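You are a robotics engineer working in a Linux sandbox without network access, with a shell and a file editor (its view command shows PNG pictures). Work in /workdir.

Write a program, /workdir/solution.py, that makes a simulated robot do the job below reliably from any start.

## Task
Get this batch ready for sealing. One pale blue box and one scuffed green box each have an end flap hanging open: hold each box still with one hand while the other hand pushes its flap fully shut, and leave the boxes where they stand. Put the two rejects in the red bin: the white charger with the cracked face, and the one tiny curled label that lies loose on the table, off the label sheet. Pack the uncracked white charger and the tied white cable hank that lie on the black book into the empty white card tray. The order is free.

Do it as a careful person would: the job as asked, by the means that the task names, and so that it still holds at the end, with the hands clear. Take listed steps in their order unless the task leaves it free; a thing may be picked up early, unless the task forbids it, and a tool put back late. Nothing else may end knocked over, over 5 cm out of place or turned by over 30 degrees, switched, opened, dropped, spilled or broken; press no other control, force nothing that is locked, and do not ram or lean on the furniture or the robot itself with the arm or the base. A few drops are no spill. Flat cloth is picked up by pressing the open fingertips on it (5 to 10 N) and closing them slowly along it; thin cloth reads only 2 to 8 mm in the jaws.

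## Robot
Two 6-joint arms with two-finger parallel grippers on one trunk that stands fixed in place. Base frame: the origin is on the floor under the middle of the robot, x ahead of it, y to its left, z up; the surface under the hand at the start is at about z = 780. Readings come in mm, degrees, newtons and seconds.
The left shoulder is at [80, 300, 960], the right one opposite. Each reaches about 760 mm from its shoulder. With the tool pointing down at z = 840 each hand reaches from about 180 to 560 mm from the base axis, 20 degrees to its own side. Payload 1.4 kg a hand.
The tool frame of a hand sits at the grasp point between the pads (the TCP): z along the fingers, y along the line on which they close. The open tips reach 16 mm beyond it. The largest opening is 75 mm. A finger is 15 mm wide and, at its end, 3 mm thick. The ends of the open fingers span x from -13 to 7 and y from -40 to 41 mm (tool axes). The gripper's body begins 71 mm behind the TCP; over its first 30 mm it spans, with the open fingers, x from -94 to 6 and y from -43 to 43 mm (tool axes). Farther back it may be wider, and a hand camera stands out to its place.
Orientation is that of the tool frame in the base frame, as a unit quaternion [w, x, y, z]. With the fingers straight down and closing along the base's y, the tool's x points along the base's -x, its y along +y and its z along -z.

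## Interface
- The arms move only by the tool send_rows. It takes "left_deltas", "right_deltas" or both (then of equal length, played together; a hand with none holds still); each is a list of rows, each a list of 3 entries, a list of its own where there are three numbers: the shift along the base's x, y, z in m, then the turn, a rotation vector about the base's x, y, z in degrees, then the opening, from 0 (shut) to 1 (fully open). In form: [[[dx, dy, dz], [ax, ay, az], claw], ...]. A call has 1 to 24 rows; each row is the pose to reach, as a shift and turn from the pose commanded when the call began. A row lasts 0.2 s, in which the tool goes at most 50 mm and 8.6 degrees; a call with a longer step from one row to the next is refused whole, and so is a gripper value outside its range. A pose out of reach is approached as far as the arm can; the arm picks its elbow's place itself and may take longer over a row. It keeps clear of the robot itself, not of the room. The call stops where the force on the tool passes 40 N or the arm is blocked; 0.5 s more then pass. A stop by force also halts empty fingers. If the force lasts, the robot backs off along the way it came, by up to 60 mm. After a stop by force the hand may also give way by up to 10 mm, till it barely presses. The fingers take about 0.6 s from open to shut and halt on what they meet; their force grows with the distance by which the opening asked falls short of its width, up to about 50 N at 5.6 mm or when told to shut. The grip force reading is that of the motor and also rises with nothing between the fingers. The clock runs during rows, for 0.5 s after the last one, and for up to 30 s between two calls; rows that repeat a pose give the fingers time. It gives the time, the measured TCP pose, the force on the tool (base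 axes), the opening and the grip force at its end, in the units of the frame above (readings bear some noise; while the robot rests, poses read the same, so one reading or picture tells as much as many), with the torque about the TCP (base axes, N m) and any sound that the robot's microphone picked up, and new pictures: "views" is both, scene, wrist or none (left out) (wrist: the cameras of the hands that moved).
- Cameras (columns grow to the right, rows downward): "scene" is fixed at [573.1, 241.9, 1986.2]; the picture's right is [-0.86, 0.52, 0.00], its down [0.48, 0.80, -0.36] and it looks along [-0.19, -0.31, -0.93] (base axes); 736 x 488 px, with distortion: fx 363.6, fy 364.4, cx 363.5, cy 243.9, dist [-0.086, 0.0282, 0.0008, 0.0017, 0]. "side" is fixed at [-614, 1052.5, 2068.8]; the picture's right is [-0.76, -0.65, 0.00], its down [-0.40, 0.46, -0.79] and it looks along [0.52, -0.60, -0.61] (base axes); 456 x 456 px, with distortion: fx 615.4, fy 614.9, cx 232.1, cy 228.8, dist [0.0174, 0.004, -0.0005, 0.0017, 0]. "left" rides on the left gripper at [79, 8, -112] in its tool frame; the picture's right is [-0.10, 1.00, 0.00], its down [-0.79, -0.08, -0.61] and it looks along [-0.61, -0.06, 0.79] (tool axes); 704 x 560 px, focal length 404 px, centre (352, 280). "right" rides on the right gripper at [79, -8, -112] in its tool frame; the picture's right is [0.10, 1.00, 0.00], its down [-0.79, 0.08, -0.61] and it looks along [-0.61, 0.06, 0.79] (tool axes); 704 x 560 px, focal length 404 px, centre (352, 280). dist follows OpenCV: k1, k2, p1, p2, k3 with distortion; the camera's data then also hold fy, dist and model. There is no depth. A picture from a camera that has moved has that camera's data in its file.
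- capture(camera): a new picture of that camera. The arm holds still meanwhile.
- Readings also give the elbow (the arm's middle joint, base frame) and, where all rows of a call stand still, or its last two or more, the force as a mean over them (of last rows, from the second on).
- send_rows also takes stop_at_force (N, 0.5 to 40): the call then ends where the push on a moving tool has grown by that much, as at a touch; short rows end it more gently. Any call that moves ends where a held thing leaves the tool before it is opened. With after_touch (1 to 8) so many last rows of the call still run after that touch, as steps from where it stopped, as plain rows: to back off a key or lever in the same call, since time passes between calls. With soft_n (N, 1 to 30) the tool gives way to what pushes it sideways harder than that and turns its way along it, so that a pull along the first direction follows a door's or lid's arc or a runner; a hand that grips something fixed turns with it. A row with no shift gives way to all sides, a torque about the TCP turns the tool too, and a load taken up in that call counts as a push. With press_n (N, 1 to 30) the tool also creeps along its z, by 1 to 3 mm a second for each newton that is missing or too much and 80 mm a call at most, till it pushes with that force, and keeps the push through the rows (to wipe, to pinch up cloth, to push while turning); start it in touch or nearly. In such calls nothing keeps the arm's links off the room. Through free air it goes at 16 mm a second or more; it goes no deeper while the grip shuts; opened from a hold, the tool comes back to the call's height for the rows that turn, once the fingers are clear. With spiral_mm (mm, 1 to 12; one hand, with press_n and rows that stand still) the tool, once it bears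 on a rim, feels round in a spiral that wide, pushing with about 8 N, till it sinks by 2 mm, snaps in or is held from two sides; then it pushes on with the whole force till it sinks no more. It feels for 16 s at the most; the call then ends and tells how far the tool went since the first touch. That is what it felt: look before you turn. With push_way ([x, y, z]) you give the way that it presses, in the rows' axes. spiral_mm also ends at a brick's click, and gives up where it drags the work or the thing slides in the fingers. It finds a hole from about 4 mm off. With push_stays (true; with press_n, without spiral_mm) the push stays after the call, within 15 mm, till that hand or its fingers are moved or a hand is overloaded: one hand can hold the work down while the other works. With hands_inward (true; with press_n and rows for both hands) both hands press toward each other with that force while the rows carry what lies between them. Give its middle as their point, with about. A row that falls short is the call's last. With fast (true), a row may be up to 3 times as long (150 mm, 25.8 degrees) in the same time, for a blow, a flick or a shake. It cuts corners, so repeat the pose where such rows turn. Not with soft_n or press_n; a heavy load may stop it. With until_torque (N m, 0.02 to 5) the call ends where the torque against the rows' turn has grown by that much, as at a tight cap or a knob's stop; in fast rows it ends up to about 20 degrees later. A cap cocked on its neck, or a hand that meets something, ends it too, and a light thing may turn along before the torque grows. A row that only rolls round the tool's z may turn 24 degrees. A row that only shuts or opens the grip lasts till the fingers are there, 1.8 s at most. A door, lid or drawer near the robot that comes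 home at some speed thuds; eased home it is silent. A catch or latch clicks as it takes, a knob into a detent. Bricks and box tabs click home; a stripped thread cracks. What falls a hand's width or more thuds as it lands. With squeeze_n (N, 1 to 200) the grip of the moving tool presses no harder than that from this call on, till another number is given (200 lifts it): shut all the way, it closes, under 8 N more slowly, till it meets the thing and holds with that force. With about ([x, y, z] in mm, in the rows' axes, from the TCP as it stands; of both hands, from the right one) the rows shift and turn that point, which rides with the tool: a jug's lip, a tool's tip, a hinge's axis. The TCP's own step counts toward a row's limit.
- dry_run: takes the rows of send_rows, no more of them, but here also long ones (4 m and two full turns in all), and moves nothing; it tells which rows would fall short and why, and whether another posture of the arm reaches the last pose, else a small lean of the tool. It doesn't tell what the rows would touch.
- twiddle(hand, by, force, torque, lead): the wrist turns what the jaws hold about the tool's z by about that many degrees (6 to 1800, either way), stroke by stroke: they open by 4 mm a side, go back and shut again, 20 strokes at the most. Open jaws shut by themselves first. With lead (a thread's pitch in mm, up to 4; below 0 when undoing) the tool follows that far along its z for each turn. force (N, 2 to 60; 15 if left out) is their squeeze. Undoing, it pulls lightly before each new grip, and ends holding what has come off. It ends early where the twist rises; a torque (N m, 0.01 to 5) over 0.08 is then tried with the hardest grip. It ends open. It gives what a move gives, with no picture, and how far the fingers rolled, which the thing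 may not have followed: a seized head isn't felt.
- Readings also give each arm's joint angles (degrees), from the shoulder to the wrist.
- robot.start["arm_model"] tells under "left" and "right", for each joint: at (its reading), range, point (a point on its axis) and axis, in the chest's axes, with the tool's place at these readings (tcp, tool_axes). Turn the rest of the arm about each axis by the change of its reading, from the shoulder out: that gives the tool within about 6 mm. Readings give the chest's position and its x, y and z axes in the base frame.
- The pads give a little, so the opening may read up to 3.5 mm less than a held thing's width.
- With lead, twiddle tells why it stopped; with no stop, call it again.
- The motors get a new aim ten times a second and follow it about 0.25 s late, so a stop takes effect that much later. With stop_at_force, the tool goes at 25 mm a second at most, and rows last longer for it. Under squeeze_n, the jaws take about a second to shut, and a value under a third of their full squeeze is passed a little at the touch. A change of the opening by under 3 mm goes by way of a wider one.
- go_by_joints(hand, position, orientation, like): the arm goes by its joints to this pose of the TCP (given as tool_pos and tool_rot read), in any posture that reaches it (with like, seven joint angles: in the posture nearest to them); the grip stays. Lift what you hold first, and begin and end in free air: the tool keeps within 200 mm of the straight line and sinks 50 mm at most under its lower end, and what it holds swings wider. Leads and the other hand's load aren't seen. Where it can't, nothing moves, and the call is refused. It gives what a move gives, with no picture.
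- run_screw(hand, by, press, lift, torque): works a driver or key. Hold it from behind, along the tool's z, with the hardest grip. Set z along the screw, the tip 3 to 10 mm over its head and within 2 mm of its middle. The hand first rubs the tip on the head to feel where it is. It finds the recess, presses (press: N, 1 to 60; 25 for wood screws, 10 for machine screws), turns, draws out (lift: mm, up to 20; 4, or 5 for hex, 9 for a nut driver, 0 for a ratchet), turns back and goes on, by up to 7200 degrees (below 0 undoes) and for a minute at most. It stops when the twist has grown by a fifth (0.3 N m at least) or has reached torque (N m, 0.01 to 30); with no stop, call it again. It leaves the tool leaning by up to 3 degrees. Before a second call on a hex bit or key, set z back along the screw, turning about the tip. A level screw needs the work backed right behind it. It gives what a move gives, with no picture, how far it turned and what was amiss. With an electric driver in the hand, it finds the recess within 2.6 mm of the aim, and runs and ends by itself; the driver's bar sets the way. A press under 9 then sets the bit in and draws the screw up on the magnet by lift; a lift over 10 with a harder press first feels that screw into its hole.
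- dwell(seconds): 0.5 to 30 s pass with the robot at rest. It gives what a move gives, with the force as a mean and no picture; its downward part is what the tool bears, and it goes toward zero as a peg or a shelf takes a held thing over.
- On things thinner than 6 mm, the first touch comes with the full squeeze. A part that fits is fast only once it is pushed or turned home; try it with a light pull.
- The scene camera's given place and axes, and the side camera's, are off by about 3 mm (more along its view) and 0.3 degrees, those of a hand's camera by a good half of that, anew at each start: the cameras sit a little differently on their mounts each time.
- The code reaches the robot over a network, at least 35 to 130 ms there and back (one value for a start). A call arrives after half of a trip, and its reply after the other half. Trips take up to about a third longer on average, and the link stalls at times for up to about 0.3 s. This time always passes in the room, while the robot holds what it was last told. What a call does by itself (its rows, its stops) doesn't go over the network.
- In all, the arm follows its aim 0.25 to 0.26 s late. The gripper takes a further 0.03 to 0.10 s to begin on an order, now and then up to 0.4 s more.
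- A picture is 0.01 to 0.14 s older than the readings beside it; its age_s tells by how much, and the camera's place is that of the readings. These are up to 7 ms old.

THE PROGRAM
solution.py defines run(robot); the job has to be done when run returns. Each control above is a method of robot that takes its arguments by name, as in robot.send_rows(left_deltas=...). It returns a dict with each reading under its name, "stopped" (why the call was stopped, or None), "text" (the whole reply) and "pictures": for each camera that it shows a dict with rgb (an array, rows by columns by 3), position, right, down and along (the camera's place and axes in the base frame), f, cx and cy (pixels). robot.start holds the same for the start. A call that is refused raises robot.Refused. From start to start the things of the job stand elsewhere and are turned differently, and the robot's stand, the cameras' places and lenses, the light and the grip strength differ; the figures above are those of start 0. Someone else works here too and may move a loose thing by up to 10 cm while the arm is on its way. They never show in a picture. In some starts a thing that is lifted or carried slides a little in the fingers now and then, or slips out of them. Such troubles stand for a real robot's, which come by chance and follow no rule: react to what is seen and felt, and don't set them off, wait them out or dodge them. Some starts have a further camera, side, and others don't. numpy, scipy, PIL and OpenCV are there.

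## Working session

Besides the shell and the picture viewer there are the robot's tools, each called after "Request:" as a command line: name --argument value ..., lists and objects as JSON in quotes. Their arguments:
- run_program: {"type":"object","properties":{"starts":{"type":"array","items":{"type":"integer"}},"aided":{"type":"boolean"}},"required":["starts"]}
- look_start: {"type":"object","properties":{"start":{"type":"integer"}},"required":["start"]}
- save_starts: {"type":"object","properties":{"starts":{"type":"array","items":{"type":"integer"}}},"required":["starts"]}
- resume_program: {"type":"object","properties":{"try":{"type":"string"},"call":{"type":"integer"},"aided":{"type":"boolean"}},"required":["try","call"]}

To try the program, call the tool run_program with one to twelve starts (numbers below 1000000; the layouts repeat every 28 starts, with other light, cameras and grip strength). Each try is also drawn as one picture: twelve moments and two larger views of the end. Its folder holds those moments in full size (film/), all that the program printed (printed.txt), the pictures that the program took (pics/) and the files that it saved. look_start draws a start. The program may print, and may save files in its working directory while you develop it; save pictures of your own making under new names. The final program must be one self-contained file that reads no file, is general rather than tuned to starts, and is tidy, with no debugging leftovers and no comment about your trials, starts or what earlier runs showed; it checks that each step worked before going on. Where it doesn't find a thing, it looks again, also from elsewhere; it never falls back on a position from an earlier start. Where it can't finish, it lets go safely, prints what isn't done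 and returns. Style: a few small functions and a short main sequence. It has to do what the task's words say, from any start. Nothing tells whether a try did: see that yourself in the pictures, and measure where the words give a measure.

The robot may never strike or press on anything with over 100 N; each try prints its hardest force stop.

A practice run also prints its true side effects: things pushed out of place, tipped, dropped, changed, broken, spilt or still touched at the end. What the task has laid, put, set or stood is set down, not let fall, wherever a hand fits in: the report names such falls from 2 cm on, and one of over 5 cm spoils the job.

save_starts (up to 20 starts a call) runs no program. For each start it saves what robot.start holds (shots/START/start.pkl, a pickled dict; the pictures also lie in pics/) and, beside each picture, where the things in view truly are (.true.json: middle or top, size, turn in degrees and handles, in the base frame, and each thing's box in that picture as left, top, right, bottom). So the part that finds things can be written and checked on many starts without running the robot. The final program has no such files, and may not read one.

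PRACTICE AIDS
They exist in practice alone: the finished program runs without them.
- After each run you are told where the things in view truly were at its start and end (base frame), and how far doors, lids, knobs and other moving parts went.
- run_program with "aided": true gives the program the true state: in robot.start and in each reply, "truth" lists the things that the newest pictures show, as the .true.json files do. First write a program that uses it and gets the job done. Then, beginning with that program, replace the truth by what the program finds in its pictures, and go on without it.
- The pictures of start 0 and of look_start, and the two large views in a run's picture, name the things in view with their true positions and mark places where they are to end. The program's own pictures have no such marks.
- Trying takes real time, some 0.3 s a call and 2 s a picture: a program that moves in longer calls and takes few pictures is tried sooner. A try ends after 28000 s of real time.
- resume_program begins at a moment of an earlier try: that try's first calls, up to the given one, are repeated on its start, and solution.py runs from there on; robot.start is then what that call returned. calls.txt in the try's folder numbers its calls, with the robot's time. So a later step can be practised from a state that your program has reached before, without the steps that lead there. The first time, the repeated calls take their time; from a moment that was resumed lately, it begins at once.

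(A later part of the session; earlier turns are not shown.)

```bash
cd /workdir; cat src/c_est.py src/d_plan.py
```

```text
# ---------------------------------------------------------------- what is known

LANDMARKS = ('blue box', 'green box', 'book', 'tray', 'bin')
# Spread of an arm's errors: joint offsets, shift and tilt of its base, then a turn and a shift
# that hold only near the present pose.
ARM_SPREAD = (2, 2, 2, 2.5, 2.5, 3.5, 8, 8, 6, .5, .5, .3, .3, .3, 1.2, 1.2, 1.2)
SCENE_SPREAD = (.3, .3, .3, 3, 3, 5)
# Edges of an open finger, with y counted from its pad.
FINGER_EDGES = np.array([[(5.1, 3.5, 15), (5.1, 5.9, 2.3)], [(5.1, 6.5, -2.7), (4.1, 11.7, -16.7)],
                         [(4.1, 15.4, -24.7), (4.1, 21.2, -38.7)], [(-5.9, .5, 16.3), (-15.9, .3, 4.3)],
                         [(-18.9, .5, 1.3), (-35.9, 1.8, -15.7)]])
RACK_EDGES = np.array([[(4.1, -30, -62.4), (4.1, -20, -62.4)], [(4.1, -35.1, -66.7), (4.1, -35.2, -71.7)]])


def outline(name):
    """Five points on each short piece of a thing's edges."""
    middle, piece = np.concatenate([edges(b, 20)[:2] + [[b.centre], [0 * UP]] for b in SHAPES[name]], 1)
    distinct = np.unique((middle / 3).round(), axis=0, return_index=True)[1]
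    return np.linspace(middle - .8 * piece, middle + .8 * piece, 5, axis=1)[distinct]


OUTLINES = {name: outline(name) for name in LANDMARKS}


def corrected(hand, pose, error):
    """The true pose of a hand that reads this pose."""
    position, axes = pose
    lines = [(root(hand), np.r_[error[9:11], 0])]
    lines += [(point, axis * angle) for (point, axis), angle in zip(joint_lines(hand, *pose), error)]
    for point, vector in reversed(lines):
        spin = turn(vector)
        position, axes = point + apply(spin, position - point), spin @ axes
    return position + error[6:9] + error[14:17], turn(error[11:14]) @ axes


def across(pixels):
    """Unit normals, in the picture, of pieces of edge."""
    along = pixels[..., -1, :] - pixels[..., 0, :]
    return (along[..., ::-1] * (-1, 1) / (norm(along)[..., None] + 1e-9))[..., None, :]


def edge_strength(picture, pixels, gap):
    normal = across(pixels) * gap
    step = (picture.sample(pixels + normal) - picture.sample(pixels - normal)).mean(-2)
    return norm(step * (1, 2, 2))


def mount_shift(hand, picture):
    """How far a hand's camera sits from its given place, by a picture of its open fingers."""
    side = SIDE[hand]
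    ends = np.concatenate([(FINGER_EDGES + (0, 37.5, 0)) * (1, s, 1) for s in (-1, 1)]
                          + [(RACK_EDGES + (0, 37.5, 0)) * (1, side, 1)])
    points = np.linspace(ends[:, 0], ends[:, 1], 6, axis=1)

    def score(shifts):
        strength = edge_strength(picture, picture.project(points - shifts[:, None, None]), gap)
        return np.nan_to_num(strength / (strength + .3)).sum(1) - .004 * norm(shifts) ** 2

    seeds = grid(*[span(4, 2)] * 3)
    for step, gap, count in ((1, 4, 20), (.4, 2, 5), (.15, 1.2, 1)):
        seeds = climb(score, seeds, np.full(3, step))[0][:count]
    return seeds[0]


class World:
    """The places of things and the errors of arms and scene camera, in one Kalman filter."""

    def __init__(self):
        spreads = {'left': ARM_SPREAD, 'right': ARM_SPREAD, 'scene': SCENE_SPREAD,
                   **dict.fromkeys(LANDMARKS, (12, 12, 4))}
        ends = np.cumsum([len(s) for s in spreads.values()])
        self.slot = {name: np.arange(end - len(s), end) for (name, s), end in zip(spreads.items(), ends)}
        self.spread = np.concatenate(list(spreads.values()))
        self.state, self.cov = np.zeros(ends[-1]), np.diag(self.spread ** 2)
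        self.places, self.bases = {}, {}
        self.flaps = dict.fromkeys(FLAPS, HANGING)

    def forget(self, index, keep=0.):
        """Lets entries of the state lose part or all of their certainty."""
        self.cov[index] *= keep
        self.cov[:, index] *= keep
        self.cov[index, index] += (1 - keep ** 2) * self.spread[index] ** 2

    def arm_moved(self, hand, before, after):
        way = norm(after[0] - before[0]) / 200 + norm(turn_between(before[1], after[1])) / 50
        self.state[self.slot[hand][11:]] *= np.exp(-way)
        self.forget(self.slot[hand][11:], np.exp(-way))

    def put(self, name, place):
        """Notes a thing's place. What lies on it or in it goes along."""
        for other in list(GRIP_WIDTH) * (name in SUPPORTS):
            if self.holds(name, other):
                spin = place[2] - self.places[name][2]
                self.places[other] = place + rot('z', spin) @ (self.places[other] - self.places[name])
        self.places[name] = np.array(place)
        self.bases[name] = self.support(np.array([place]))[0] if name in GRIP_WIDTH else TABLE
        if name in LANDMARKS:
            self.state[self.slot[name]] = place
            self.forget(self.slot[name])

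    def point(self, name, local=(0, 0, 0)):
        """A point of a thing, given in its own axes."""
        x, y, yaw = self.places[name]
        return np.asarray(local) @ rot('z', yaw).T + (x, y, self.bases[name])

    def blocks(self, name):
        return placed(shape(name, self.flaps.get(name, 0)), self.places[name], self.bases[name])

    def covers(self, name, points, margin=0):
        """Whether points lie over a thing."""
        covered = np.zeros(len(points), bool)
        for b in self.blocks(name) if name in self.places else ():
            covered |= distance(np.c_[points[:, :2], np.full(len(points), b.centre[2])], b) < margin
        return covered

    def holds(self, container, name):
        return name in self.places and self.covers(container, self.places[name][None])[0]

    def support(self, points):
        """The height of what a small thing would lie on at these points."""
        return TABLE + sum(rise * self.covers(name, points) for name, rise in SUPPORTS.items())

    def obstacles(self):
        """Blocks to stay clear of. What the fingertips may come down on is set a little lower."""
        found = ROOM
        for name, place in self.places.items():
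            blocks = SOLIDS.get(name, shape(name, self.flaps.get(name, 0)))
            found = found + placed(blocks, place, self.bases[name])
        return found

    def true_pose(self, hand, reading):
        return corrected(hand, reading, self.state[self.slot[hand]])

    def reading(self, hand, pose):
        """What a hand reads in a true pose."""
        position, axes = pose
        for _ in range(3):
            reached = self.true_pose(hand, (position, axes))
            position, axes = position + pose[0] - reached[0], pose[1] @ inverse(reached[1]) @ axes
        return position, axes

    def visible_edges(self, picture):
        """For each landmark, the pieces of edge that the picture should show."""
        everything = [b for name in self.places for b in self.blocks(name)]
        pieces = {}
        for name in (n for n in LANDMARKS if n in self.places):
            points = self.point(name, OUTLINES[name])
            pixels = picture.project(points)
            shown = np.isfinite(picture.sample(pixels)).all((1, 2)) & (norm(pixels[:, 0] - pixels[:, 4]) > 3)
            shown &= (points[:, 2] - picture.position) @ picture.axes[:, 2] > 30
            shown &= ~np.any([hidden(points[:, 2], picture.position, b) for b in everything], 0)
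            pieces[name] = OUTLINES[name][shown]
        return pieces

    def observe(self, picture, camera, aim):
        """Matches the landmarks' edges in a picture. aim gives its camera's pose for an error."""
        def pixels(state):
            picture.position, picture.axes = aim(state[self.slot[camera]])
            points = [np.zeros((0, 5, 3))]
            for name, local in pieces.items():
                x, y, yaw = state[self.slot[name]]
                points.append(local @ rot('z', yaw).T + (x, y, TABLE))
            return picture.project(np.concatenate(points))

        def slopes(state):
            result, here = np.zeros((len(pixels(state)), 2, len(state))), pixels(state)[:, 2]
            for i in np.concatenate([self.slot[name] for name in (camera,) + LANDMARKS]):
                result[..., i] = (pixels(state + 1e-3 * (np.arange(len(state)) == i))[:, 2] - here) / 1e-3
            return result

        state, share = self.state, 0
        for stage in range(3):
            picture.position, picture.axes = aim(state[self.slot[camera]])
            pieces = self.visible_edges(picture)
            if len(pixels(state)) < 8:
                break
            slope = slopes(state)
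            if stage == 0:
                spread = np.median(np.sqrt(np.einsum('nij,jk,nik->n', slope, self.cov, slope)))
                if spread > 6:
                    state = state + rough_fit(picture, pixels(state), slope, self.cov, spread)
                continue
            for reach in ((min(2 * spread + 3, 10), 5), (4, 3))[stage - 1]:
                state, cov, share = self.fine_fit(picture, pixels(state), slope, state, reach)
        if share > .4:
            self.state, self.cov = state, cov
            self.places.update({n: state[self.slot[n]] for n in LANDMARKS if n in self.places})
        picture.position, picture.axes = aim(self.state[self.slot[camera]])
        return share > .4

    def fine_fit(self, picture, pixels, slope, state, reach):
        """One robust filter step toward the strongest edges within reach; also the share that fits."""
        offsets, normal = span(reach, .25), across(pixels)
        strength = np.nan_to_num(edge_strength(picture, pixels + offsets[:, None, None, None] * normal, 1))
        best = (strength * np.exp(-.5 * (offsets[:, None] / reach) ** 2)).argmax(0)
        trust = strength.max(0) ** 2 / (strength.max(0) ** 2 + .02)
        slope = (normal @ slope)[:, 0]
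        wanted = offsets[best] + slope @ (state - self.state)
        for _ in range(4):
            miss = wanted - slope @ (state - self.state)
            weight = .5 * trust / (1 + (3 * miss / reach) ** 2)
            cov = np.linalg.inv(np.linalg.inv(self.cov) + slope.T @ (slope * weight[:, None]))
            state = self.state + cov @ slope.T @ (weight * wanted)
        return state, (cov + cov.T) / 2, np.mean((abs(miss) < 1.5) & (trust > .3))


def rough_fit(picture, pixels, slope, cov, spread):
    """The change of state, among random ones, that lays the most pieces on edges."""
    scale = np.linalg.cholesky(cov)
    modes = scale @ np.linalg.svd(slope.reshape(-1, len(cov)) @ scale, full_matrices=False)[2][:6].T
    rng = np.random.default_rng(0)
    draws = rng.normal(size=(12000, 6)) * 1.3
    for gap in (8, 5, 3):
        scores = []
        for part in np.array_split(draws, len(draws) // 1000):
            shifts = np.einsum('nij,dj->dni', slope @ modes, part)[:, :, None]
            strength = edge_strength(picture, pixels[:, ::4] + shifts, gap)
            scores.append(np.nan_to_num(strength / (strength + .3), nan=.25).sum(1) - .15 * norm(part) ** 2)
        best = draws[np.argsort(-np.concatenate(scores))[:40]]
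        draws = np.r_[best, np.repeat(best, 100, 0) + rng.normal(size=(4000, 6)) * min(gap / spread, .5)]
    return modes @ best[0]


# ---------------------------------------------------------------- planning

# A plan holds poses from high above down to the goal, their cost, and the opening to come down with.
Plan = namedtuple('Plan', 'poses cost width')
# A held thing: its name, its origin and axes in the tool frame, and the plan that took it.
Load = namedtuple('Load', 'name origin axes plan')
PAD = np.array([-1., 0., 6.])
HOVER = 8


def corners(load):
    """Points all over a held thing, in the tool frame."""
    points = [grid(*[np.linspace(-h, h, 2 + int(h / 12)) for h in b.half]) @ b.axes.T + b.centre
              for b in SOLIDS[load.name] or SHAPES[load.name] if b.colour is not PINK]
    return np.concatenate(points) @ load.axes.T + load.origin


def hand_balls(width, load=None):
    """The hand, and what it holds, as centres and radii in the tool frame."""
    fingers = [(x, side * (width / 2 + y), z, 0)
               for z, rear, front, thick in finger_sections((16, 9, 1, -8, -17, -26, -36, -46, -55))
               for x in np.linspace(rear, front, 2 + int((front - rear) / 24))
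               for side in (-1, 1) for y in (0, thick)]
    balls = np.concatenate([
        fingers, grid(np.linspace(-91, 2, 7), np.linspace(-1, 1, 7) * (width / 2 + 22), [-62], [6]),
        grid(np.linspace(-87, -2, 6), span(38, 19), (-76, -94), [9]),
        grid([-44], [0], (-115, -145, -175), [34]), grid((5, 25, 45, 65), [0], [-117], [11]),
        [(84, 0, -119, 19)]])
    balls[:, 3] += .03 * (16 - balls[:, 2])
    if load:
        balls = np.r_[balls, np.pad(corners(load), ((0, 0), (0, 1)))]
    return balls[:, :3], balls[:, 3]


def body_balls(hand, positions, axes, balls):
    """The hand's balls at these poses, with wrist and forearm."""
    (_, _), (_, _), (elbow, _), (neck, _), (wrist, ahead), _ = joint_lines(hand, positions, axes)
    arm = np.stack([wrist + 75 * ahead, wrist + 35 * ahead, *np.linspace(neck, elbow, 6)], 1)
    return (np.concatenate([balls[0] @ inverse(axes) + positions[:, None], arm], 1),
            np.r_[balls[1], 42, 42, np.full(6, 51)])


def clearance(hand, positions, axes, balls, obstacles, other=None):
    """The room, up to 30 mm, that the arm has at each pose, also from the other arm's balls."""
    centres, radii = body_balls(hand, positions, axes, balls)
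    room = np.full(centres.shape[:2], 30.) + radii
    for b in obstacles:
        near = (centres[..., 2] < b.centre[2] + abs(b.axes[2]) @ b.half + room)
        room[near] = np.minimum(room[near], distance(centres[near], b))
    if other is not None:
        gaps, index = cKDTree(other[0]).query(centres, distance_upper_bound=170)
        room = np.minimum(room, gaps - np.r_[other[1], 0][index])
    return (room - radii).min(1)


def within_reach(coords):
    """The same arm coordinates, drawn in and pitched up as far as the arm's limits ask."""
    coords = np.array(coords)
    for _ in range(3):
        pitch = np.radians(coords[..., 3])
        level = np.sqrt(np.maximum(496 ** 2 - (coords[..., 2] + NECK * np.cos(pitch)) ** 2, 0))
        coords[..., 1] = np.minimum(coords[..., 1], level + 20 + NECK * np.sin(pitch))
        coords[..., 3] = np.maximum(coords[..., 3], 87 - arm_plane(coords)[2])
    return coords


def stops(top):
    """Heights over a goal at which to stop on the way down past a top or a rim."""
    return max(95, top + 40), top + 15, *np.linspace(top + 3, 0, 3 + int(top / 50))


def way_in(arm, positions, axes, heights, upright):
    """Poses at these heights over goals: straight above them up to a height, then drawn back."""
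    back = axes[..., 2] * (1, 1, 0)
    poses = []
    for height in heights:
        pose = positions + height * UP - back * max(height - upright, 0), axes
        poses.append(arm.posed(within_reach(arm.coords(pose))) if height > upright else pose)
    return poses


def choose(arm, stages, cost, room):
    """The cheapest way through the stages, counting the arm's limits and tight room.

    stages(index) gives poses, the goal last, and room(index) the clearance, for some candidates.
    """
    def cramped(spare):
        return np.where(spare > 0, 16 * np.exp(-abs(spare) / 6), np.inf)

    index = np.flatnonzero(np.isfinite(cost))
    least = cost[index] + cramped(slack(arm.coords(stages(index)[-1])))
    index, least = index[np.argsort(least)], np.sort(least)
    best, lowest = None, np.inf
    for first in range(0, min(len(index), 6000), 100):
        if least[first] >= lowest:
            break
        batch = index[first:first + 100]
        free, spare = room(batch), np.min([slack(arm.coords(pose)) for pose in stages(batch)], 0)
        total = np.where(free > 0, cost[batch] + cramped(spare) + 30 * np.exp(-abs(free) / 3), np.inf)
        if total.min() < lowest:
            best, lowest = batch[total.argmin()], total.min()
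    if best is None:
        raise Trouble('the %s hand has no way there' % arm.hand)
    return [(positions[0], axes[0]) for positions, axes in stages([best])], lowest


def plan_descent(arm, positions, axes, cost, width, heights, upright, obstacles=None, other=None):
    """The best of these goals to come down to from above."""
    world, balls = arm.world, hand_balls(width, arm.load)
    obstacles = world.obstacles() if obstacles is None else obstacles

    def stages(index):
        return way_in(arm, positions[index], axes[index], heights, upright)

    def room(index):
        return np.min([clearance(arm.hand, *pose, balls, obstacles, other) for pose in stages(index)], 0)

    cost = cost + .03 * norm(turn_between(arm.pose[1], axes))
    return Plan(*choose(arm, stages, cost, room), width)


def plan_view(arm, target, twist=0):
    """A pose from which the hand's camera looks down on a point."""
    bearing = azimuth(target - root(arm.hand))
    twists, tilts, aways = grid(span(80, 10), np.arange(0, 51, 5), np.arange(70, 260, 15)).T
    axes = facing(bearing + twists, tilts)
    positions = target - axes[..., 2] * aways[:, None]
    cost = .1 * abs(twists - twist) + .15 * abs(tilts - 10) + .05 * abs(aways - 145)
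    tall = [b._replace(half=b.half + 25) for b in arm.world.obstacles()]
    return plan_descent(arm, positions, axes, cost, 75, (0,), 0, tall).poses[0]


def plan_grasp(arm, name, tilt_wanted):
    """A grasp from above, across the thing's width, or across the label's curl."""
    world, flat = arm.world, name == 'label'
    flips, tilts, leans = grid((0, 180), np.arange(-20, 56, 5), span(16, 4)).T
    axes = facing(world.places[name][2] + flips + 90 * (not flat), tilts, leans)
    middle = world.point(name, (0, -1.5, 0) if flat else (0, 0, size(name)[2] / 2))
    positions = middle - axes @ (TIP if flat else PAD)
    cost = .25 * abs(tilts - tilt_wanted) + (1 + flat) * .7 * abs(leans)
    plans = []
    for gap, price in ((20, 0), (12, 5)):
        width = GRIP_WIDTH[name] + gap
        tips = grid((-4, 6), (-width / 2 - 2, width / 2 + 2), [16]) @ inverse(axes) + positions[:, None]
        lift = np.maximum(world.bases[name] + (1 if flat else 3) - tips[..., 2].min(1), 0)
        try:
            plans.append(plan_descent(arm, positions + lift[:, None] * UP, axes, cost + price, width,
                                      stops(size(name)[2]), 42))
        except Trouble as trouble:
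            failure = trouble
    if not plans:
        raise failure
    return min(plans, key=lambda plan: plan.cost)


def tray_spots(world, name):
    """Headings in the tray's axes, points for the thing's middle, and what each costs."""
    first = not any(world.holds('tray', other) for other in GRIP_WIDTH)
    quarter, skew, along, aside = grid((0, 90, 180, 270), span(12, 6), span(8, 8), span(39, 3)).T
    points = apply(rot('z', quarter), np.c_[along, aside, 0 * aside])
    wall = np.where(quarter % 180, *size('tray')[:2]) - GRIP_WIDTH[name] / 2 - 18
    cost = .2 * abs(skew) + .1 * abs(along) + first * (.8 * abs(abs(aside) - wall) - .8 * wall)
    return quarter + skew, points, np.where(abs(aside) > 5, cost, np.inf)


def bin_spots():
    """Headings in the bin's axes, points for the gripper's middle, and what each costs."""
    quarter, skew, x, y, drop = grid((0, 90, 180, 270), span(20, 10), span(10, 10), span(60, 15), (0, 14, 34)).T
    return quarter + skew, np.c_[x, y, drop], .1 * abs(skew) + .1 * abs(x) + .03 * abs(y) + 2 * drop


def plan_set_down(arm, container):
    """A pose that sets the held thing on the floor of the tray or the bin."""
    world, load, deep = arm.world, arm.load, container == 'bin'
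    headings, points, costs = bin_spots() if deep else tray_spots(world, load.name)
    slants = grid(np.arange(-10, 41, 10), span(16, 16)) if deep else grid(np.arange(0, 56, 5), span(30, 10))
    spot, slant = grid(np.flatnonzero(np.isfinite(costs)), np.arange(len(slants))).astype(int).T
    axes = facing(world.places[container][2] + headings[spot], *slants[slant].T)
    width = GRIP_WIDTH[load.name] + (16 if load.name == 'label' else 7)
    held = corners(load)
    middle = (held.min(0) + held.max(0)) / 2
    positions = world.point(container, points[spot]) - axes @ ((-44, 0, -45) if deep else middle)
    tips = grid((-4, 6), (-width / 2 - 3, width / 2 + 3), [17.5])
    lowest = (axes[:, 2] @ np.r_[held, tips].T).min(1)
    positions[:, 2] = TABLE + SUPPORTS[container] + points[spot, 2] - lowest
    fall = axes[:, 2] @ middle - lowest - size(load.name)[2] / 2
    cost = costs[spot] + fall * (.5 if deep else 1.2) + .1 * abs(slants[slant, 1])
    cost += 4 * world.covers('label', positions, 32)
    return plan_descent(arm, positions, axes, cost, width, stops(size(container)[2]), 85 if deep else 42)


def tilt_for(world, hand, container):
    """About the least tilt of the tool with which the hand reaches into a container."""
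    tilts = np.arange(0, 51, 5)
    target = world.point(container, (0, 0, 20))
    axes = facing(azimuth(target - root(hand)), tilts)
    short = slack(arm_coords(hand, target - axes @ PAD, axes)) < 25
    return 0 if container == 'bin' else min(5 * short.sum(), 45)


def flap_track(name, angles):
    """Where, in a box's axes, a fingertip bears on the flap as it stands at these angles."""
    hinge, length, sense = FLAPS[name][:3]
    edge = apply(rot('x', sense * np.asarray(angles)), (0, 0, sense * length))
    return hinge + edge * ((1, 1, .7) if sense > 0 else .76) - 5 * UP * (sense > 0)


def plan_push(arm, name, other=None):
    """A way for the shut fingers to go tip first along the flap's arc, from above to shut."""
    world, balls = arm.world, hand_balls(0)
    inward = rot('z', world.places[name][2])[:, 1]
    twists, tilts, leans, aside = grid(span(90, 10), np.arange(0, 56, 5), span(40, 10), span(15, 15)).T
    axes = facing(azimuth(inward) + twists, tilts, leans)
    fingers = balls[0][balls[1] < 1.3]
    forward = inward @ axes @ fingers.T
    lead = forward[:, fingers[:, 2] > 15].max(1) - forward[:, fingers[:, 2] < -5].max(1)
    offset = aside[:, None] * np.cross(inward, UP) - axes @ TIP - 3 * inward
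    track = world.point(name, flap_track(name, np.linspace(HANGING + 18, 0, 9)))
    start = track[0] - 8 * inward
    obstacles = [b for b in world.obstacles() if not any(
        np.allclose(b.centre, part.centre) for part in world.blocks(name)[1:])]

    def stages(index):
        return (way_in(arm, start + offset[index], axes[index], (70, 0), 0)
                + [(point + offset[index], axes[index]) for point in track])

    def room(index):
        poses = stages(index)
        poses = [poses[0], poses[1], poses[6], (poses[-1][0] - 7 * inward, poses[-1][1])]
        return np.min([clearance(arm.hand, *pose, balls, obstacles, other) for pose in poses], 0)

    cost = 3 * np.maximum(3 - lead, 0) + .03 * abs(twists) + .08 * abs(leans) + .1 * abs(aside) + .05 * tilts
    return Plan(*choose(arm, stages, cost + .03 * norm(turn_between(arm.pose[1], axes)), room), 0)


def swept(arm, plan):
    """The balls that an arm fills along a plan, with its berth."""
    poses = plan.poses[:2] + plan.poses[2::4]
    centres, radii = body_balls(arm.hand, *map(np.array, zip(*poses)), hand_balls(plan.width))
    return centres.reshape(-1, 3), np.tile(radii, len(poses)) + arm.berth


def plan_hold(arm, name, other=None):
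    """A pose with both fingertips on a box's top, clear of the other arm."""
    half_x, half_y, top = size(name)
    headings, tilts, x, y = grid(np.arange(0, 360, 15), np.arange(0, 51, 5), span(half_x - 24, 17),
                                 span(half_y - 24, 14)).T
    axes = facing(headings, tilts)
    positions = arm.world.point(name, np.c_[x, y, np.full(len(x), top + HOVER)]) - axes @ (5, 0, 16)
    return plan_descent(arm, positions, axes, .1 * tilts + .1 * abs(x) + .03 * abs(y), 24, (65, 0), 0,
                        other=other)


def plan_route(arm, goal, width, other):
    """The lowest way over everything from the present pose to a goal, in steps of one row."""
    hand, balls, obstacles = arm.hand, hand_balls(width, arm.load), arm.world.obstacles()
    ends = np.array([arm.coords(arm.pose), arm.coords(goal)])
    best, widest = None, -np.inf
    for radius, level in itertools.product((np.inf, 260), (0, 40, 80, 130, 190)):
        over = ends.copy()
        over[:, 1] = np.minimum(ends[:, 1], radius)
        over[:, 2] = np.maximum(ends[:, 2], max(ends[:, 2].min() + level, min(ends[:, 2].max(), 150)))
        turns = [ends[0], *within_reach(over), ends[1]]
        coords = np.concatenate([rows_between(hand, a, b) for a, b in zip(turns, turns[1:])] + [ends[1:]])
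        positions, axes = arm.posed(coords)
        away = np.minimum(norm(positions - arm.pose[0]), norm(positions - goal[0]))
        room = (clearance(hand, positions, axes, balls, obstacles, other) - np.minimum(away / 4 - 4, 22)).min()
        room = min(room, slack(coords).min() - min(slack(ends).min(), 4) + 3)
        if room > widest:
            best, widest = (positions, axes), room
        if room > 0:
            break
    if widest < -12:
        raise Trouble('the %s hand finds no free way' % hand)
    return best


def rows_between(hand, a, b):
    positions, axes = arm_pose(hand, np.linspace(a, b, 41))
    steps = max(norm(np.diff(positions, axis=0)).max() / 32, norm(turn_between(axes[:-1], axes[1:])).max() / 6.5)
    return np.linspace(a, b, int(np.ceil(40 * steps - 1e-6)) + 1)[1:]
```

```bash
cd /workdir; cat src/e_arm.py src/f_find.py
```

```text
# ---------------------------------------------------------------- moving

class Arm:
    """One arm with its camera. It is given true poses and sends the rows that lead there."""

    def __init__(self, robot, world, hand):
        self.robot, self.world, self.hand = robot, world, hand
        self.other, self.load, self.opening, self.zero = None, None, 75, np.zeros(3)
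        self.way_down, self.berth = [], 22
        self.note(robot.start)
        picture, (position, axes) = Picture(robot.start['pictures'][hand]), self.reading
        self.eye = (picture.position - position) @ axes, axes.T @ picture.axes
        self.seen_from = self.reading

    def note(self, reply):
        w, x, y, z = reply[self.hand + '_tool_rot']
        self.reading = np.array(reply[self.hand + '_tool_pos']), Rotation.from_quat([x, y, z, w]).as_matrix()
        self.width, self.reply = reply[self.hand + '_width'], reply

    @property
    def pose(self):
        return self.world.true_pose(self.hand, self.reading)

    def coords(self, pose):
        return arm_coords(self.hand, *self.world.reading(self.hand, pose))

    def posed(self, coords):
        return self.world.true_pose(self.hand, arm_pose(self.hand, coords))

    def balls(self):
        position, axes = self.pose
        centres, radii = body_balls(self.hand, position[None], axes[None], hand_balls(self.width, self.load))
        return centres[0], radii + 12

    def send(self, poses, step=45, **options):
        """Goes through poses in rows no longer than step; tells why it was stopped, if it was."""
        path = [self.reading]
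        for pose in poses:
            (position, axes), goal = path[-1], self.world.reading(self.hand, pose)
            shift, spin = goal[0] - position, turn_between(axes, goal[1])
            count = int(max(norm(shift) / step, norm(spin) / 8)) + 1
            path += [(position + shift * k / count, turn(spin * k / count) @ axes) for k in range(1, count + 1)]
        for first in range(0, len(path) - 1, 24):
            position, axes = path[first]
            rows = [[((p - position) / 1000).tolist(), turn_between(axes, a).tolist(), self.opening / 75]
                    for p, a in path[first + 1:first + 25]]
            reply = self.robot.send_rows(**{self.hand + '_deltas': rows}, **options)
            self.note(reply)
            self.other.note(reply)
            self.check_load()
            self.berth = min(self.berth + 4 * ('the other arm' in reply['text']), 34)
            if reply['stopped'] or 'out of reach' in reply['text']:
                return reply['stopped'] or 'out of reach'
        return None

    def check_load(self):
        if self.load and self.width < GRIP_WIDTH[self.load.name] - 10:
            name, self.load = self.load.name, None
            self.world.put(name, (*self.pose[0][:2], 0))
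            raise Trouble('the %s slipped from the fingers' % name)

    def move(self, poses, step=45):
        """Goes through free air; tells whether the arm reached all the poses."""
        stopped = self.send(poses, step)
        if stopped and stopped != 'out of reach':
            raise Trouble('the %s hand was stopped: %s' % (self.hand, stopped))
        return not stopped

    def settle(self, pose, tolerance):
        """Works off what friction and sag leave between the hand and a pose in free air."""
        for _ in range(6):
            miss = max(norm(self.pose[0] - pose[0]), norm(turn_between(self.pose[1], pose[1])))
            if miss < tolerance or not self.move([pose], 20):
                break
        if norm(self.pose[0] - pose[0]) > 20:
            raise Trouble('the %s hand does not get there' % self.hand)

    def creep(self, pose, way, give):
        """Goes on to a pose along a way till the hand lags by give; tells how far it stays short."""
        position, axes = pose
        lag, limit = 0, np.inf
        for _ in range(5):
            short = way @ (position - self.pose[0])
            step = np.clip(short, 0, limit)
            stopped = self.send([(position + (step - short) * way, axes)], 5, stop_at_force=22)
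            miss = position - self.pose[0]
            lag, limit = lag + step - short + way @ miss + 15 * bool(stopped), 8
            if lag > give or (way @ miss < 1.8 and norm(np.cross(way, miss)) < 1.8):
                break
        return way @ miss

    def travel(self, goal, opening=None):
        """Goes over everything to a pose. An empty hand takes the given opening on the way."""
        self.leave()
        if opening is not None and not self.load:
            self.opening = opening
        for _ in range(3):
            if self.move(zip(*plan_route(self, goal, max(self.width, self.opening), self.other.balls()))):
                return self.settle(goal, 6)
        if norm(self.pose[0] - goal[0]) > 20:
            raise Trouble('the %s hand does not get there' % self.hand)

    def leave(self):
        """Goes back up the way that the hand came down."""
        way, self.way_down = self.way_down, []
        if way:
            self.move([pose for pose in way[:1:-1] if pose[0][2] > self.pose[0][2]] + way[1::-1], 8)
            self.settle(way[0], 10)

    def grip(self, opening):
        self.opening = opening
        return self.send([self.pose])

    def rise(self, height):
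        position, axes = self.pose
        self.move([self.posed(within_reach(self.coords((position + height * UP, axes))))], 15)

    def park(self):
        goal = self.posed((80 * SIDE[self.hand], 270, 190, 10, 0, 0))
        if norm(goal[0] - self.pose[0]) > 30:
            self.travel(goal)

    def capture(self):
        """A picture in the tool frame."""
        picture = Picture(self.robot.capture(camera=self.hand)['pictures'][self.hand])
        picture.position, picture.axes = self.eye
        picture.tones -= self.zero
        return picture

    def observe(self, picture, reading, watched=None):
        """Sets a picture into the room and learns from the landmarks in it."""
        def aim(error):
            position, axes = corrected(self.hand, reading, error)
            return position + axes @ self.eye[0], axes @ self.eye[1]

        picture.position, picture.axes = self.eye
        for hull in hand_hulls(self.width):
            picture.blank(hull, 4)
        if self.load:
            picture.blank(corners(self.load), 14)
        self.world.arm_moved(self.hand, self.seen_from, reading)
        self.seen_from = reading
        if watched in LANDMARKS:
            picture.position, picture.axes = aim(self.world.state[self.world.slot[self.hand]])
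            notice_move(self.world, picture, watched)
        self.world.observe(picture, self.hand, aim)
        return picture

    def look(self, watched=None):
        return self.observe(self.capture(), self.reading, watched)


def park(*arms):
    """Takes the arms out to their sides, whichever can go first."""
    for arm in arms * 2:
        with suppress(Trouble):
            arm.park()
# ---------------------------------------------------------------- finding

TABLE_AREA = np.array([(220, -740, -190), (820, 640, 190)])
SURVEY = {'left': (('book', 0), ('tray', -40), ('green box', 30), ('blue box', -20)),
          'right': (('blue box', 30), ('green box', -30), ('cracked charger', 40), ('bin', -20))}
# The likeness from which a thing counts as seen.
SEEN = {'label': .3, 'bin': .6}


def apart(a, b):
    """How far two places differ, a degree counting like a millimetre."""
    return max(norm(a[:2] - b[:2]), abs(wrap(a[2] - b[2])))


def best_place(world, picture, name, area):
    """Where in an area a thing shows best, off the other things, and how well."""
    def allowed(points):
        if name in FLAPS:
            return np.max([norm(points - root(hand)[:2]) for hand in SIDE], 0) < 735
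        others = set(world.places) - {name} - ({'book'} if name in ('charger', 'hank') else set())
        return ~np.any([points[:, 0] < 200] + [world.covers(other, points, 3) for other in others], 0)

    def base(points):
        return world.support(points) if name in GRIP_WIDTH else TABLE

    if name == 'bin':
        return locate_bin(picture, area)
    place, score = locate(picture, name, area, base, world.flaps.get(name, 0), allowed)
    if name in world.places and name not in (*FLAPS, 'label'):
        place[2] = world.places[name][2] + wrap(place[2] - world.places[name][2], 180)
    return place, score


def find(world, picture, name, area):
    """Takes a thing's place from a picture; tells whether it shows there."""
    place, score = best_place(world, picture, name, area)
    if score > SEEN.get(name, .38):
        world.put(name, place)
    return score > SEEN.get(name, .38)


def notice_move(world, picture, name):
    """Takes a new place for a landmark that clearly shows better there than where it stood."""
    known = world.places[name]
    place, score = best_place(world, picture, name, around(known, 120))
    if apart(place, known) > 8 and score > SEEN.get(name, .38):
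        if score > best_place(world, picture, name, around(known, 7, 4))[1] + (.05 if name == 'bin' else .12):
            world.put(name, place)
    world.forget(world.slot[name], .98)


def scene_picture(robot, world):
    """A picture of the scene camera, its pose corrected, and that pose for any error."""
    picture = Picture(robot.capture(camera='scene')['pictures']['scene'])
    picture.tones -= table_tone([picture])
    position, axes = picture.position, picture.axes

    def aim(error):
        return position + error[3:], turn(error[:3]) @ axes

    picture.position, picture.axes = aim(world.state[world.slot['scene']])
    return picture, aim


def overview(robot, world):
    """Finds the larger things, and the pale specks among which the label is."""
    picture, aim = scene_picture(robot, world)
    for name in ('blue box', 'green box', 'blue stack', 'green stack', 'book', 'tray', 'bin'):
        find(world, picture, name, TABLE_AREA)
    world.observe(picture, 'scene', aim)
    return picture


def survey(arm):
    """Looks at the landmarks from several sides, to learn the arm's errors and its camera's."""
    world, shots = arm.world, []
    for name, twist in SURVEY[arm.hand]:
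        if name in world.places:
            with suppress(Trouble):
                arm.travel(plan_view(arm, world.point(name), twist), 75)
            shots.append((arm.capture(), arm.reading, name))
    mean = copy.copy(shots[0][0])
    mean.tones = np.mean([picture.tones for picture, *_ in shots], 0)
    arm.eye = arm.eye[0] + mount_shift(arm.hand, mean), arm.eye[1]
    pictures = [arm.observe(picture, reading) for picture, reading, _ in shots]
    arm.zero = table_tone(pictures)
    for picture, _, name in shots:
        picture.tones -= arm.zero
        if name in LANDMARKS:
            notice_move(world, picture, name)
    return pictures


def sight(arm, name, reach):
    """Looks from where the hand is and updates a thing's place; tells whether it shows."""
    picture = arm.look(name)
    return name in LANDMARKS or find(arm.world, picture, name, around(arm.world.places[name], reach))


def hints(arm, name):
    """Points to look at for a thing: where it was, what the scene camera shows, then all over."""
    world = arm.world
    if name in world.places:
        yield world.places[name][:2]
    if name in ('charger', 'hank') and 'book' in world.places:
        yield from world.point('book', grid([0], (-55, 55), [0]))[:, :2]
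    park(arm, arm.other)
    picture = scene_picture(arm.robot, world)[0]
    if name == 'label':
        others = set(world.places) - {name}
        yield from [point for point in specks(picture, TABLE_AREA)
                    if not any(world.covers(other, point[None], 8)[0] for other in others)][:6]
    else:
        yield best_place(world, picture, name, TABLE_AREA)[0][:2]
    yield from grid((380, 560), np.arange(550, -250, -180) * SIDE[arm.hand])


def search(arm, name):
    for point in hints(arm, name):
        with suppress(Trouble):
            arm.travel(plan_view(arm, np.r_[point, TABLE]), 75)
            if find(arm.world, arm.look(), name, around(point, 130)):
                return
    raise Trouble('the %s was not found' % name)


def lies_there(world, picture, name):
    """Whether something stands out from the floor of the tray or the bin where a thing was set."""
    half_x, half_y, height = size(name)
    tones = picture.at(world.point(name, grid(span(half_x + 12, 1), span(half_y + 12, 1), [height / 2])))
    tones = tones[np.isfinite(tones[:, 0])]
    return len(tones) > 0 and np.sum(norm(tones - np.median(tones, 0)) > .3) > 30


def shows_shut(world, picture, name):
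    """Whether a box's colour covers its end up to the top, and nothing of the table before it."""
    half_x, half_y, top = size(name)
    rows = [(-half_y - 7, 0)] + [(-half_y, z) for z in np.linspace(top / 2, top - 5, 4)]
    tones = picture.at(world.point(name, [grid(span(half_x - 10, 3), [y], [z]) for y, z in rows]))
    alike = match(tones, np.array(SHAPES[name][0].colour))
    coloured = (alike > .2).sum(1) > (alike <= .2).sum(1)
    return coloured[1:].all() and not coloured[0]
```

```bash
cd /workdir; cat src/g_job.py; cat dev/wrap.py dev/sm.py dev/mk.sh
```

```text
# ---------------------------------------------------------------- the jobs

def follow(plan, before, after):
    """A plan carried along with its thing from one place to another."""
    spin = rot('z', after[2] - before[2])
    return plan._replace(poses=[(spin @ (position - (*before[:2], 0)) + (*after[:2], 0), spin @ axes)
                                for position, axes in plan.poses])


def approach(arm, name, planner):
    """Goes over a thing and looks, anew if it has moved; gives a plan that fits its place."""
    places = arm.world.places
    for _ in range(4):
        before, plan = places[name], planner()
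        arm.travel(plan.poses[0], plan.width)
        if not sight(arm, name, 120):
            search(arm, name)
        elif apart(before, places[name]) < 9:
            return follow(plan, before, places[name])
    raise Trouble('the %s does not show at one place' % name)


def close_in(arm, name, plan):
    """Comes down to just over a thing and aims once more."""
    before = arm.world.places[name]
    arm.way_down = plan.poses[:2]
    arm.move(plan.poses[:2], 10)
    arm.settle(plan.poses[1], 4)
    if not sight(arm, name, 20) or apart(before, arm.world.places[name]) > 9:
        raise Trouble('the %s is no longer where it was' % name)
    return follow(plan, before, arm.world.places[name])


def lower(arm, plan):
    """Comes down the last part of a plan till the hand is held up; gives the height still to go."""
    arm.way_down = plan.poses
    for pose in plan.poses[2:]:
        if arm.creep(pose, -UP, 28) > 6:
            break
    return arm.pose[0][2] - plan.poses[-1][0][2]


def taken(arm, name, plan):
    """The thing as it sits in the shut jaws, squared and centred by them."""
    position, axes = arm.pose
    origin, own = (arm.world.point(name) - position) @ axes, axes.T @ rot('z', arm.world.places[name][2])
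    across_jaws = own[:, int(name == 'label')]
    square = turn(np.degrees(np.cross(across_jaws, (0, np.sign(across_jaws[1]), 0))))
    middle = own[:, 2] * size(name)[2] / 2
    return Load(name, (origin + middle) * (1, 0, 1) - square @ middle, square @ own, plan)


def pick_up(arm, name, container):
    world = arm.world
    plan = approach(arm, name, lambda: plan_grasp(arm, name, tilt_for(world, arm.hand, container)))
    plan = close_in(arm, name, plan)
    if lower(arm, plan) > 6:
        raise Trouble('the fingers met something over the %s' % name)
    arm.grip(0)
    if abs(arm.width - GRIP_WIDTH[name]) > 9:
        arm.grip(plan.width)
        raise Trouble('the jaws did not close on the %s' % name)
    arm.load = taken(arm, name, plan)
    place = world.places.pop(name)
    arm.leave()
    if find(world, arm.look(), name, around(place, 30)):
        arm.load = None
        raise Trouble('the %s stayed behind' % name)


def let_go(arm, width):
    (position, axes), load = arm.pose, arm.load
    arm.load = None
    arm.grip(width)
    arm.world.put(load.name, (*(position + axes @ load.origin)[:2], azimuth(axes @ load.axes[:, 0])))
    arm.leave()


def set_down(arm, container):
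    world, name = arm.world, arm.load.name
    plan = approach(arm, container, lambda: plan_set_down(arm, container))
    plan = close_in(arm, container, plan)
    if lower(arm, plan) > 13:
        raise Trouble('the hand met something over the %s' % container)
    let_go(arm, plan.width)
    if not lies_there(world, arm.look(), name):
        del world.places[name]
        raise Trouble('the %s does not show in the %s' % (name, container))


def put_back(arm):
    """Sets what a hand still holds down where it was taken."""
    plan = arm.load.plan
    arm.travel(plan.poses[0])
    arm.move(plan.poses[:2], 10)
    lower(arm, plan)
    let_go(arm, plan.width)


def carry(arm, name, container):
    world = arm.world
    if container not in world.places:
        search(arm, container)
    if not arm.load:
        if name not in world.places:
            search(arm, name)
        pick_up(arm, name, container)
    set_down(arm, container)


def roles(arms, name):
    """The arm that pushes a flap, and the room that it leaves to the one that holds the box."""
    options = []
    for pusher, hold_first in itertools.product(arms, (False, True)):
        holder = pusher.other
        with suppress(Trouble):
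            spared = swept(holder, plan_hold(holder, name)) if hold_first else None
            push = plan_push(pusher, name, spared)
            hold = plan_hold(holder, name, swept(pusher, push))
            options.append((push.cost + hold.cost, pusher, swept(holder, hold)))
    if not options:
        raise Trouble('the two hands do not fit at the %s' % name)
    return min(options, key=lambda option: option[0])[1:]


def hold_down(arm, name, other):
    """Presses on a box's top and keeps the push."""
    plan = close_in(arm, name, approach(arm, name, lambda: plan_hold(arm, name, other)))
    stopped = arm.send([arm.pose] * 14, press_n=13, push_way=[0, 0, -1], push_stays=True)
    sunk = plan.poses[-1][0][2] - arm.pose[0][2]
    if stopped or abs(sunk - HOVER) > 8 or arm.reply[arm.hand + '_ft_force'][2] < 4:
        raise Trouble('the %s hand does not bear on the %s' % (arm.hand, name))


def push_home(arm, name, plan):
    """Pushes a flap along its arc till the box holds the fingers up, and draws back."""
    inward = rot('z', arm.world.places[name][2])[:, 1]
    for part in np.array_split(range(2, len(plan.poses)), 5):
        arm.send([plan.poses[i] for i in part], 5, stop_at_force=25)
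    position, axes = plan.poses[-1]
    arm.creep((position + 2 * inward, axes), inward, 14)
    short = arm.creep((position + 9 * inward, axes), inward, 12)
    arm.settle((position - 15 * inward + 5 * UP, axes), 9)
    arm.leave()
    if short > 13:
        raise Trouble('the flap of the %s did not go home' % name)


def shut_flap(arms, name):
    world = arms[0].world
    if name not in world.places:
        search(arms[0], name)
    park(*arms)
    pusher, spared = roles(arms, name)
    holder = pusher.other
    plan = approach(pusher, name, lambda: plan_push(pusher, name, spared))
    before = world.places[name]
    hold_down(holder, name, swept(pusher, plan))
    if apart(before, world.places[name]) > 9:
        raise Trouble('the %s has moved' % name)
    push_home(pusher, name, close_in(pusher, name, follow(plan, before, world.places[name])))
    holder.leave()
    world.flaps[name] = 0
    if not shows_shut(world, pusher.look(), name):
        world.flaps[name] = HANGING
        raise Trouble('the flap of the %s does not show shut' % name)


def attempt(arms, job, *arguments):
    """Tries a job a few times, and ends with empty hands; tells what went wrong, if it failed."""
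    for _ in range(4):
        try:
            return job(*arguments)
        except (Trouble, arms[0].robot.Refused) as trouble:
            reason = str(trouble)
        for arm in arms:
            with suppress(Trouble):
                arm.leave()
    for arm in arms:
        if arm.load:
            with suppress(Trouble):
                put_back(arm)
    return reason


def get_to_know(robot, left, right):
    """Clears the view, finds the things and learns the arms' errors."""
    world = left.world
    for arm in (left, right):
        arm.rise(95)
    park(left, right)
    picture = overview(robot, world)
    first = survey(left)[0]
    for name in ('charger', 'hank') * ('book' in world.places):
        find(world, first, name, around(world.places['book'], 130))
    find(world, picture, 'cracked charger', TABLE_AREA)
    park(left)
    survey(right)


def run(robot):
    world = World()
    arms = left, right = Arm(robot, world, 'left'), Arm(robot, world, 'right')
    left.other, right.other = right, left
    get_to_know(robot, left, right)
    jobs = {'bin the label': (carry, right, 'label', 'bin'),
            'bin the cracked charger': (carry, right, 'cracked charger', 'bin'),
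            'pack the charger': (carry, left, 'charger', 'tray'),
            'pack the hank': (carry, left, 'hank', 'tray'),
            'shut the blue box': (shut_flap, arms, 'blue box'),
            'shut the green box': (shut_flap, arms, 'green box')}
    undone = dict.fromkeys(jobs, 'not begun')
    for _ in range(2):
        undone = {task: reason for task in undone if (reason := attempt(arms, *jobs[task]))}
    park(left, right)
    for task, reason in undone.items():
        print('Not done: %s, since %s.' % (task, reason))


# ================= dev wrapper
import time, pickle, traceback
np.set_printoptions(precision=1, suppress=True, linewidth=220)
G = type('G', (), dict(n=0, clock=0, depth=0, looks=[], shots=[], rgb=None, arms={}))
def log(*a):
    print(*a, file=open('log.txt', 'a'))
class Proxy:
    def __init__(s, r): s.r = r; s.start = r.start; s.Refused = r.Refused
    def capture(s, **k):
        G.n += 1; G.shots.append(G.n); o = s.r.capture(**k); G.rgb = o['pictures'][k['camera']]; return o
    def send_rows(s, **k):
        G.n += 1; o = s.r.send_rows(**k); G.clock = o['clock']; return o
_pinit = Picture.__init__
def pinit(s, d):
    _pinit(s, d); s.rgb = d['rgb']; s.n = G.n
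Picture.__init__ = pinit
_send = Arm.send
def send(s, poses, step=45, **o):
    poses = list(poses); h = s.hand; G.arms[h] = s
    try: r = _send(s, poses, step, **o)
    except Trouble:
        log('   %3d LOST' % G.n, s.pose[0], s.width, s.reply['stopped'], s.reply['text'][-300:] if not s.reply['stopped'] else ''); raise
    extra = [l[:200] for l in s.reply['text'].split('\n') if not l.startswith(('left_', 'right_', 'chest', 'clock', 'left joints', 'right joints', 'truth'))]
    log('   %3d %5.1f' % (G.n, G.clock), h[0], len(poses), poses[-1][0], 'err', s.pose[0] - poses[-1][0], '%.1f' % norm(turn_between(s.pose[1], poses[-1][1])), 'F', np.array(s.reply[h + '_ft_force']), 'w', s.width, 'G' if o else '', extra or '')
    return r
Arm.send = send
def draw(im, pic, blocks, col, k=1):
    for b in blocks:
        if (b.centre - pic.position) @ pic.axes[:, 2] < 50 + .3 * b.half.max(): continue
        m, p, o, t = edges(b, 1000)
        for a, c in zip(m - p, m + p):
            u = pic.project(np.array([a, c]) @ b.axes.T + b.centre) * k
            cv2.line(im, tuple((u[0] * 8 - 4).astype(int)), tuple((u[1] * 8 - 4).astype(int)), col, 1, cv2.LINE_AA, 3)
def overlay(w, pic, cam):
    im = (255 * (pic.rgb[..., ::-1] / 255) ** .75).astype(np.uint8).copy()
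    for n in w.places: draw(im, pic, w.blocks(n), (0, 255, 255) if n in LANDMARKS else (255, 0, 255))
    a = G.arms.get(cam)
    if a and a.load:
        p, R = a.pose
        draw(im, pic, [b._replace(centre=p + R @ (a.load.origin + a.load.axes @ b.centre), axes=R @ a.load.axes @ b.axes) for b in SHAPES[a.load.name]], (0, 255, 0))
    cv2.imwrite('v%03d.jpg' % pic.n, im[:400] if cam != 'scene' else im); pic.cam = cam
_obs = World.observe
def obs(w, pic, cam, aim):
    sh = []; ff = w.fine_fit; p0, a0 = aim(w.state[w.slot[cam]])
    def spy(*a):
        o = ff(*a); sh.append((o[2], len(a[1]))); return o
    w.fine_fit = spy; ok = _obs(w, pic, cam, aim); del w.fine_fit
    at = np.array([0, 0, 140. if cam != 'scene' else 1200])
    log('  look', pic.n, cam, ok, '%.2f/%d' % (sh[-1] if sh else (0, 0)), 'jump', pic.position + pic.axes @ at - p0 - a0 @ at, '%.1f' % norm(turn_between(a0, pic.axes)))
    overlay(w, pic, cam); a = G.arms.get(cam)
    G.looks.append(dict(n=pic.n, k=G.shots.index(pic.n), cam=cam, position=pic.position, axes=pic.axes, world=copy.deepcopy(w.__dict__), arm=a and {k: v for k, v in a.__dict__.items() if k in ('hand', 'load', 'opening', 'zero', 'reading', 'width', 'eye')}))
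    return ok
World.observe = obs
_bp = best_place
def best_place(w, pic, name, area):
    t = time.process_time(); o = _bp(w, pic, name, area)
    log('  best', pic.n, name, o[0], '%.2f' % o[1], 'd', o[0] - w.places[name] if name in w.places else '', '%.1fs' % (time.process_time() - t)); return o
_find = find
def find(w, pic, *a):
    o = _find(w, pic, *a)
    if hasattr(pic, 'cam'): overlay(w, pic, pic.cam)
    return o
def traced(name):
    f = globals()[name]
    def g(*a, **k):
        t = time.process_time(); tag = [x if isinstance(x, str) else x.hand for x in a if isinstance(x, (str, Arm))]
        if name in ('survey', 'search', 'pick_up', 'set_down', 'shut_flap', 'put_back', 'hold_down', 'push_home'): log('>', name, *tag, '@%d' % G.n)
        try: o = f(*a, **k)
        except Trouble as e:
            log('!!', name, *tag, e); raise
        if isinstance(o, Plan):
            p, R = o.poses[-1]; e = Rotation.from_matrix(R @ DOWN).as_euler('ZXY', degrees=True)
            log('  ' + name, *tag, p, 'head %.0f tilt %.0f lean %.0f w %.0f cost %.0f slack %.0f' % (e[0], -e[2], e[1], o.width, o.cost, min(slack(a[0].coords(q)) for q in o.poses)), '%.1fs' % (time.process_time() - t))
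        if name in ('mount_shift', 'lies_there', 'shows_shut', 'lower'): log('  =' + name, o)
        return o
    globals()[name] = g
for n_ in TRACED if 'TRACED' in globals() else ('mount_shift', 'survey', 'search', 'pick_up', 'set_down', 'shut_flap', 'put_back', 'hold_down', 'push_home', 'lies_there', 'shows_shut', 'lower', 'plan_route', 'plan_grasp', 'plan_set_down', 'plan_push', 'plan_hold'): traced(n_)
_run = run
def run(robot):
    try: _run(Proxy(robot))
    except Exception:
        log(traceback.format_exc()); print(traceback.format_exc()[-600:])
    log('END calls', G.n, 'clock', G.clock, 'cpu %.0f' % time.process_time())
    for l in G.looks:
        if l['arm'] and l['arm']['load']: l['arm']['load'] = tuple(l['arm']['load'])[:3] + (None,)
    pickle.dump(G.looks, open('looks.pkl', 'wb'))
"""summary of runs: troubles, stops, check results"""
import sys,glob,re
for d in sorted(glob.glob('/workdir/runs/%s_start*'%sys.argv[1]),key=lambda s:int(s.split('start')[1])):
    L=open(d+'/log.txt').read().split('\n'); print('==',d.split('/')[-1],L[-2][:60]); n=0; last=''
    for l in L:
        m=re.match(r' +(\d+) ',l)
        if m: n=m[1]
        if l.startswith('!!'):
            if l.split()[-4:]!=last: print('  @%s'%n,l[:130])
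            last=l.split()[-4:]
        elif 'LOST' in l or ("['" in l and "['heard: thud']" not in l): print('  @%s'%n,l[l.find('[\'') if "['" in l else 0:][:200])
        elif l.startswith('> search') and 'label' not in l or l.startswith('> put_back') or 'Error' in l: print('  @%s'%n,l[:130])
        elif l.startswith('  best') and ' d [' in l:
            v=[float(x) for x in re.search(r'd \[(.*?)\]',l)[1].split()]; sc=float(re.search(r'\] ([-\d.]+) d',l)[1])
            if max(map(abs,v[:2]))>12 and sc>.38 and not(' bin ' in l and sc<.6) and '-v' in sys.argv: print('   ',l[:100])
    print('   lower',' '.join('%.0f'%float(l.split()[1]) for l in L if l.startswith('  =lower')))
cd /workdir/src; python3 -c "
import glob
open('/workdir/dev/sol.py','w').write('\n\n'.join(open(f).read().rstrip('\n')+'\n' for f in sorted(glob.glob('[a-z]_*.py'))))"
cat /workdir/dev/sol.py /workdir/dev/wrap.py > /workdir/solution.py
```

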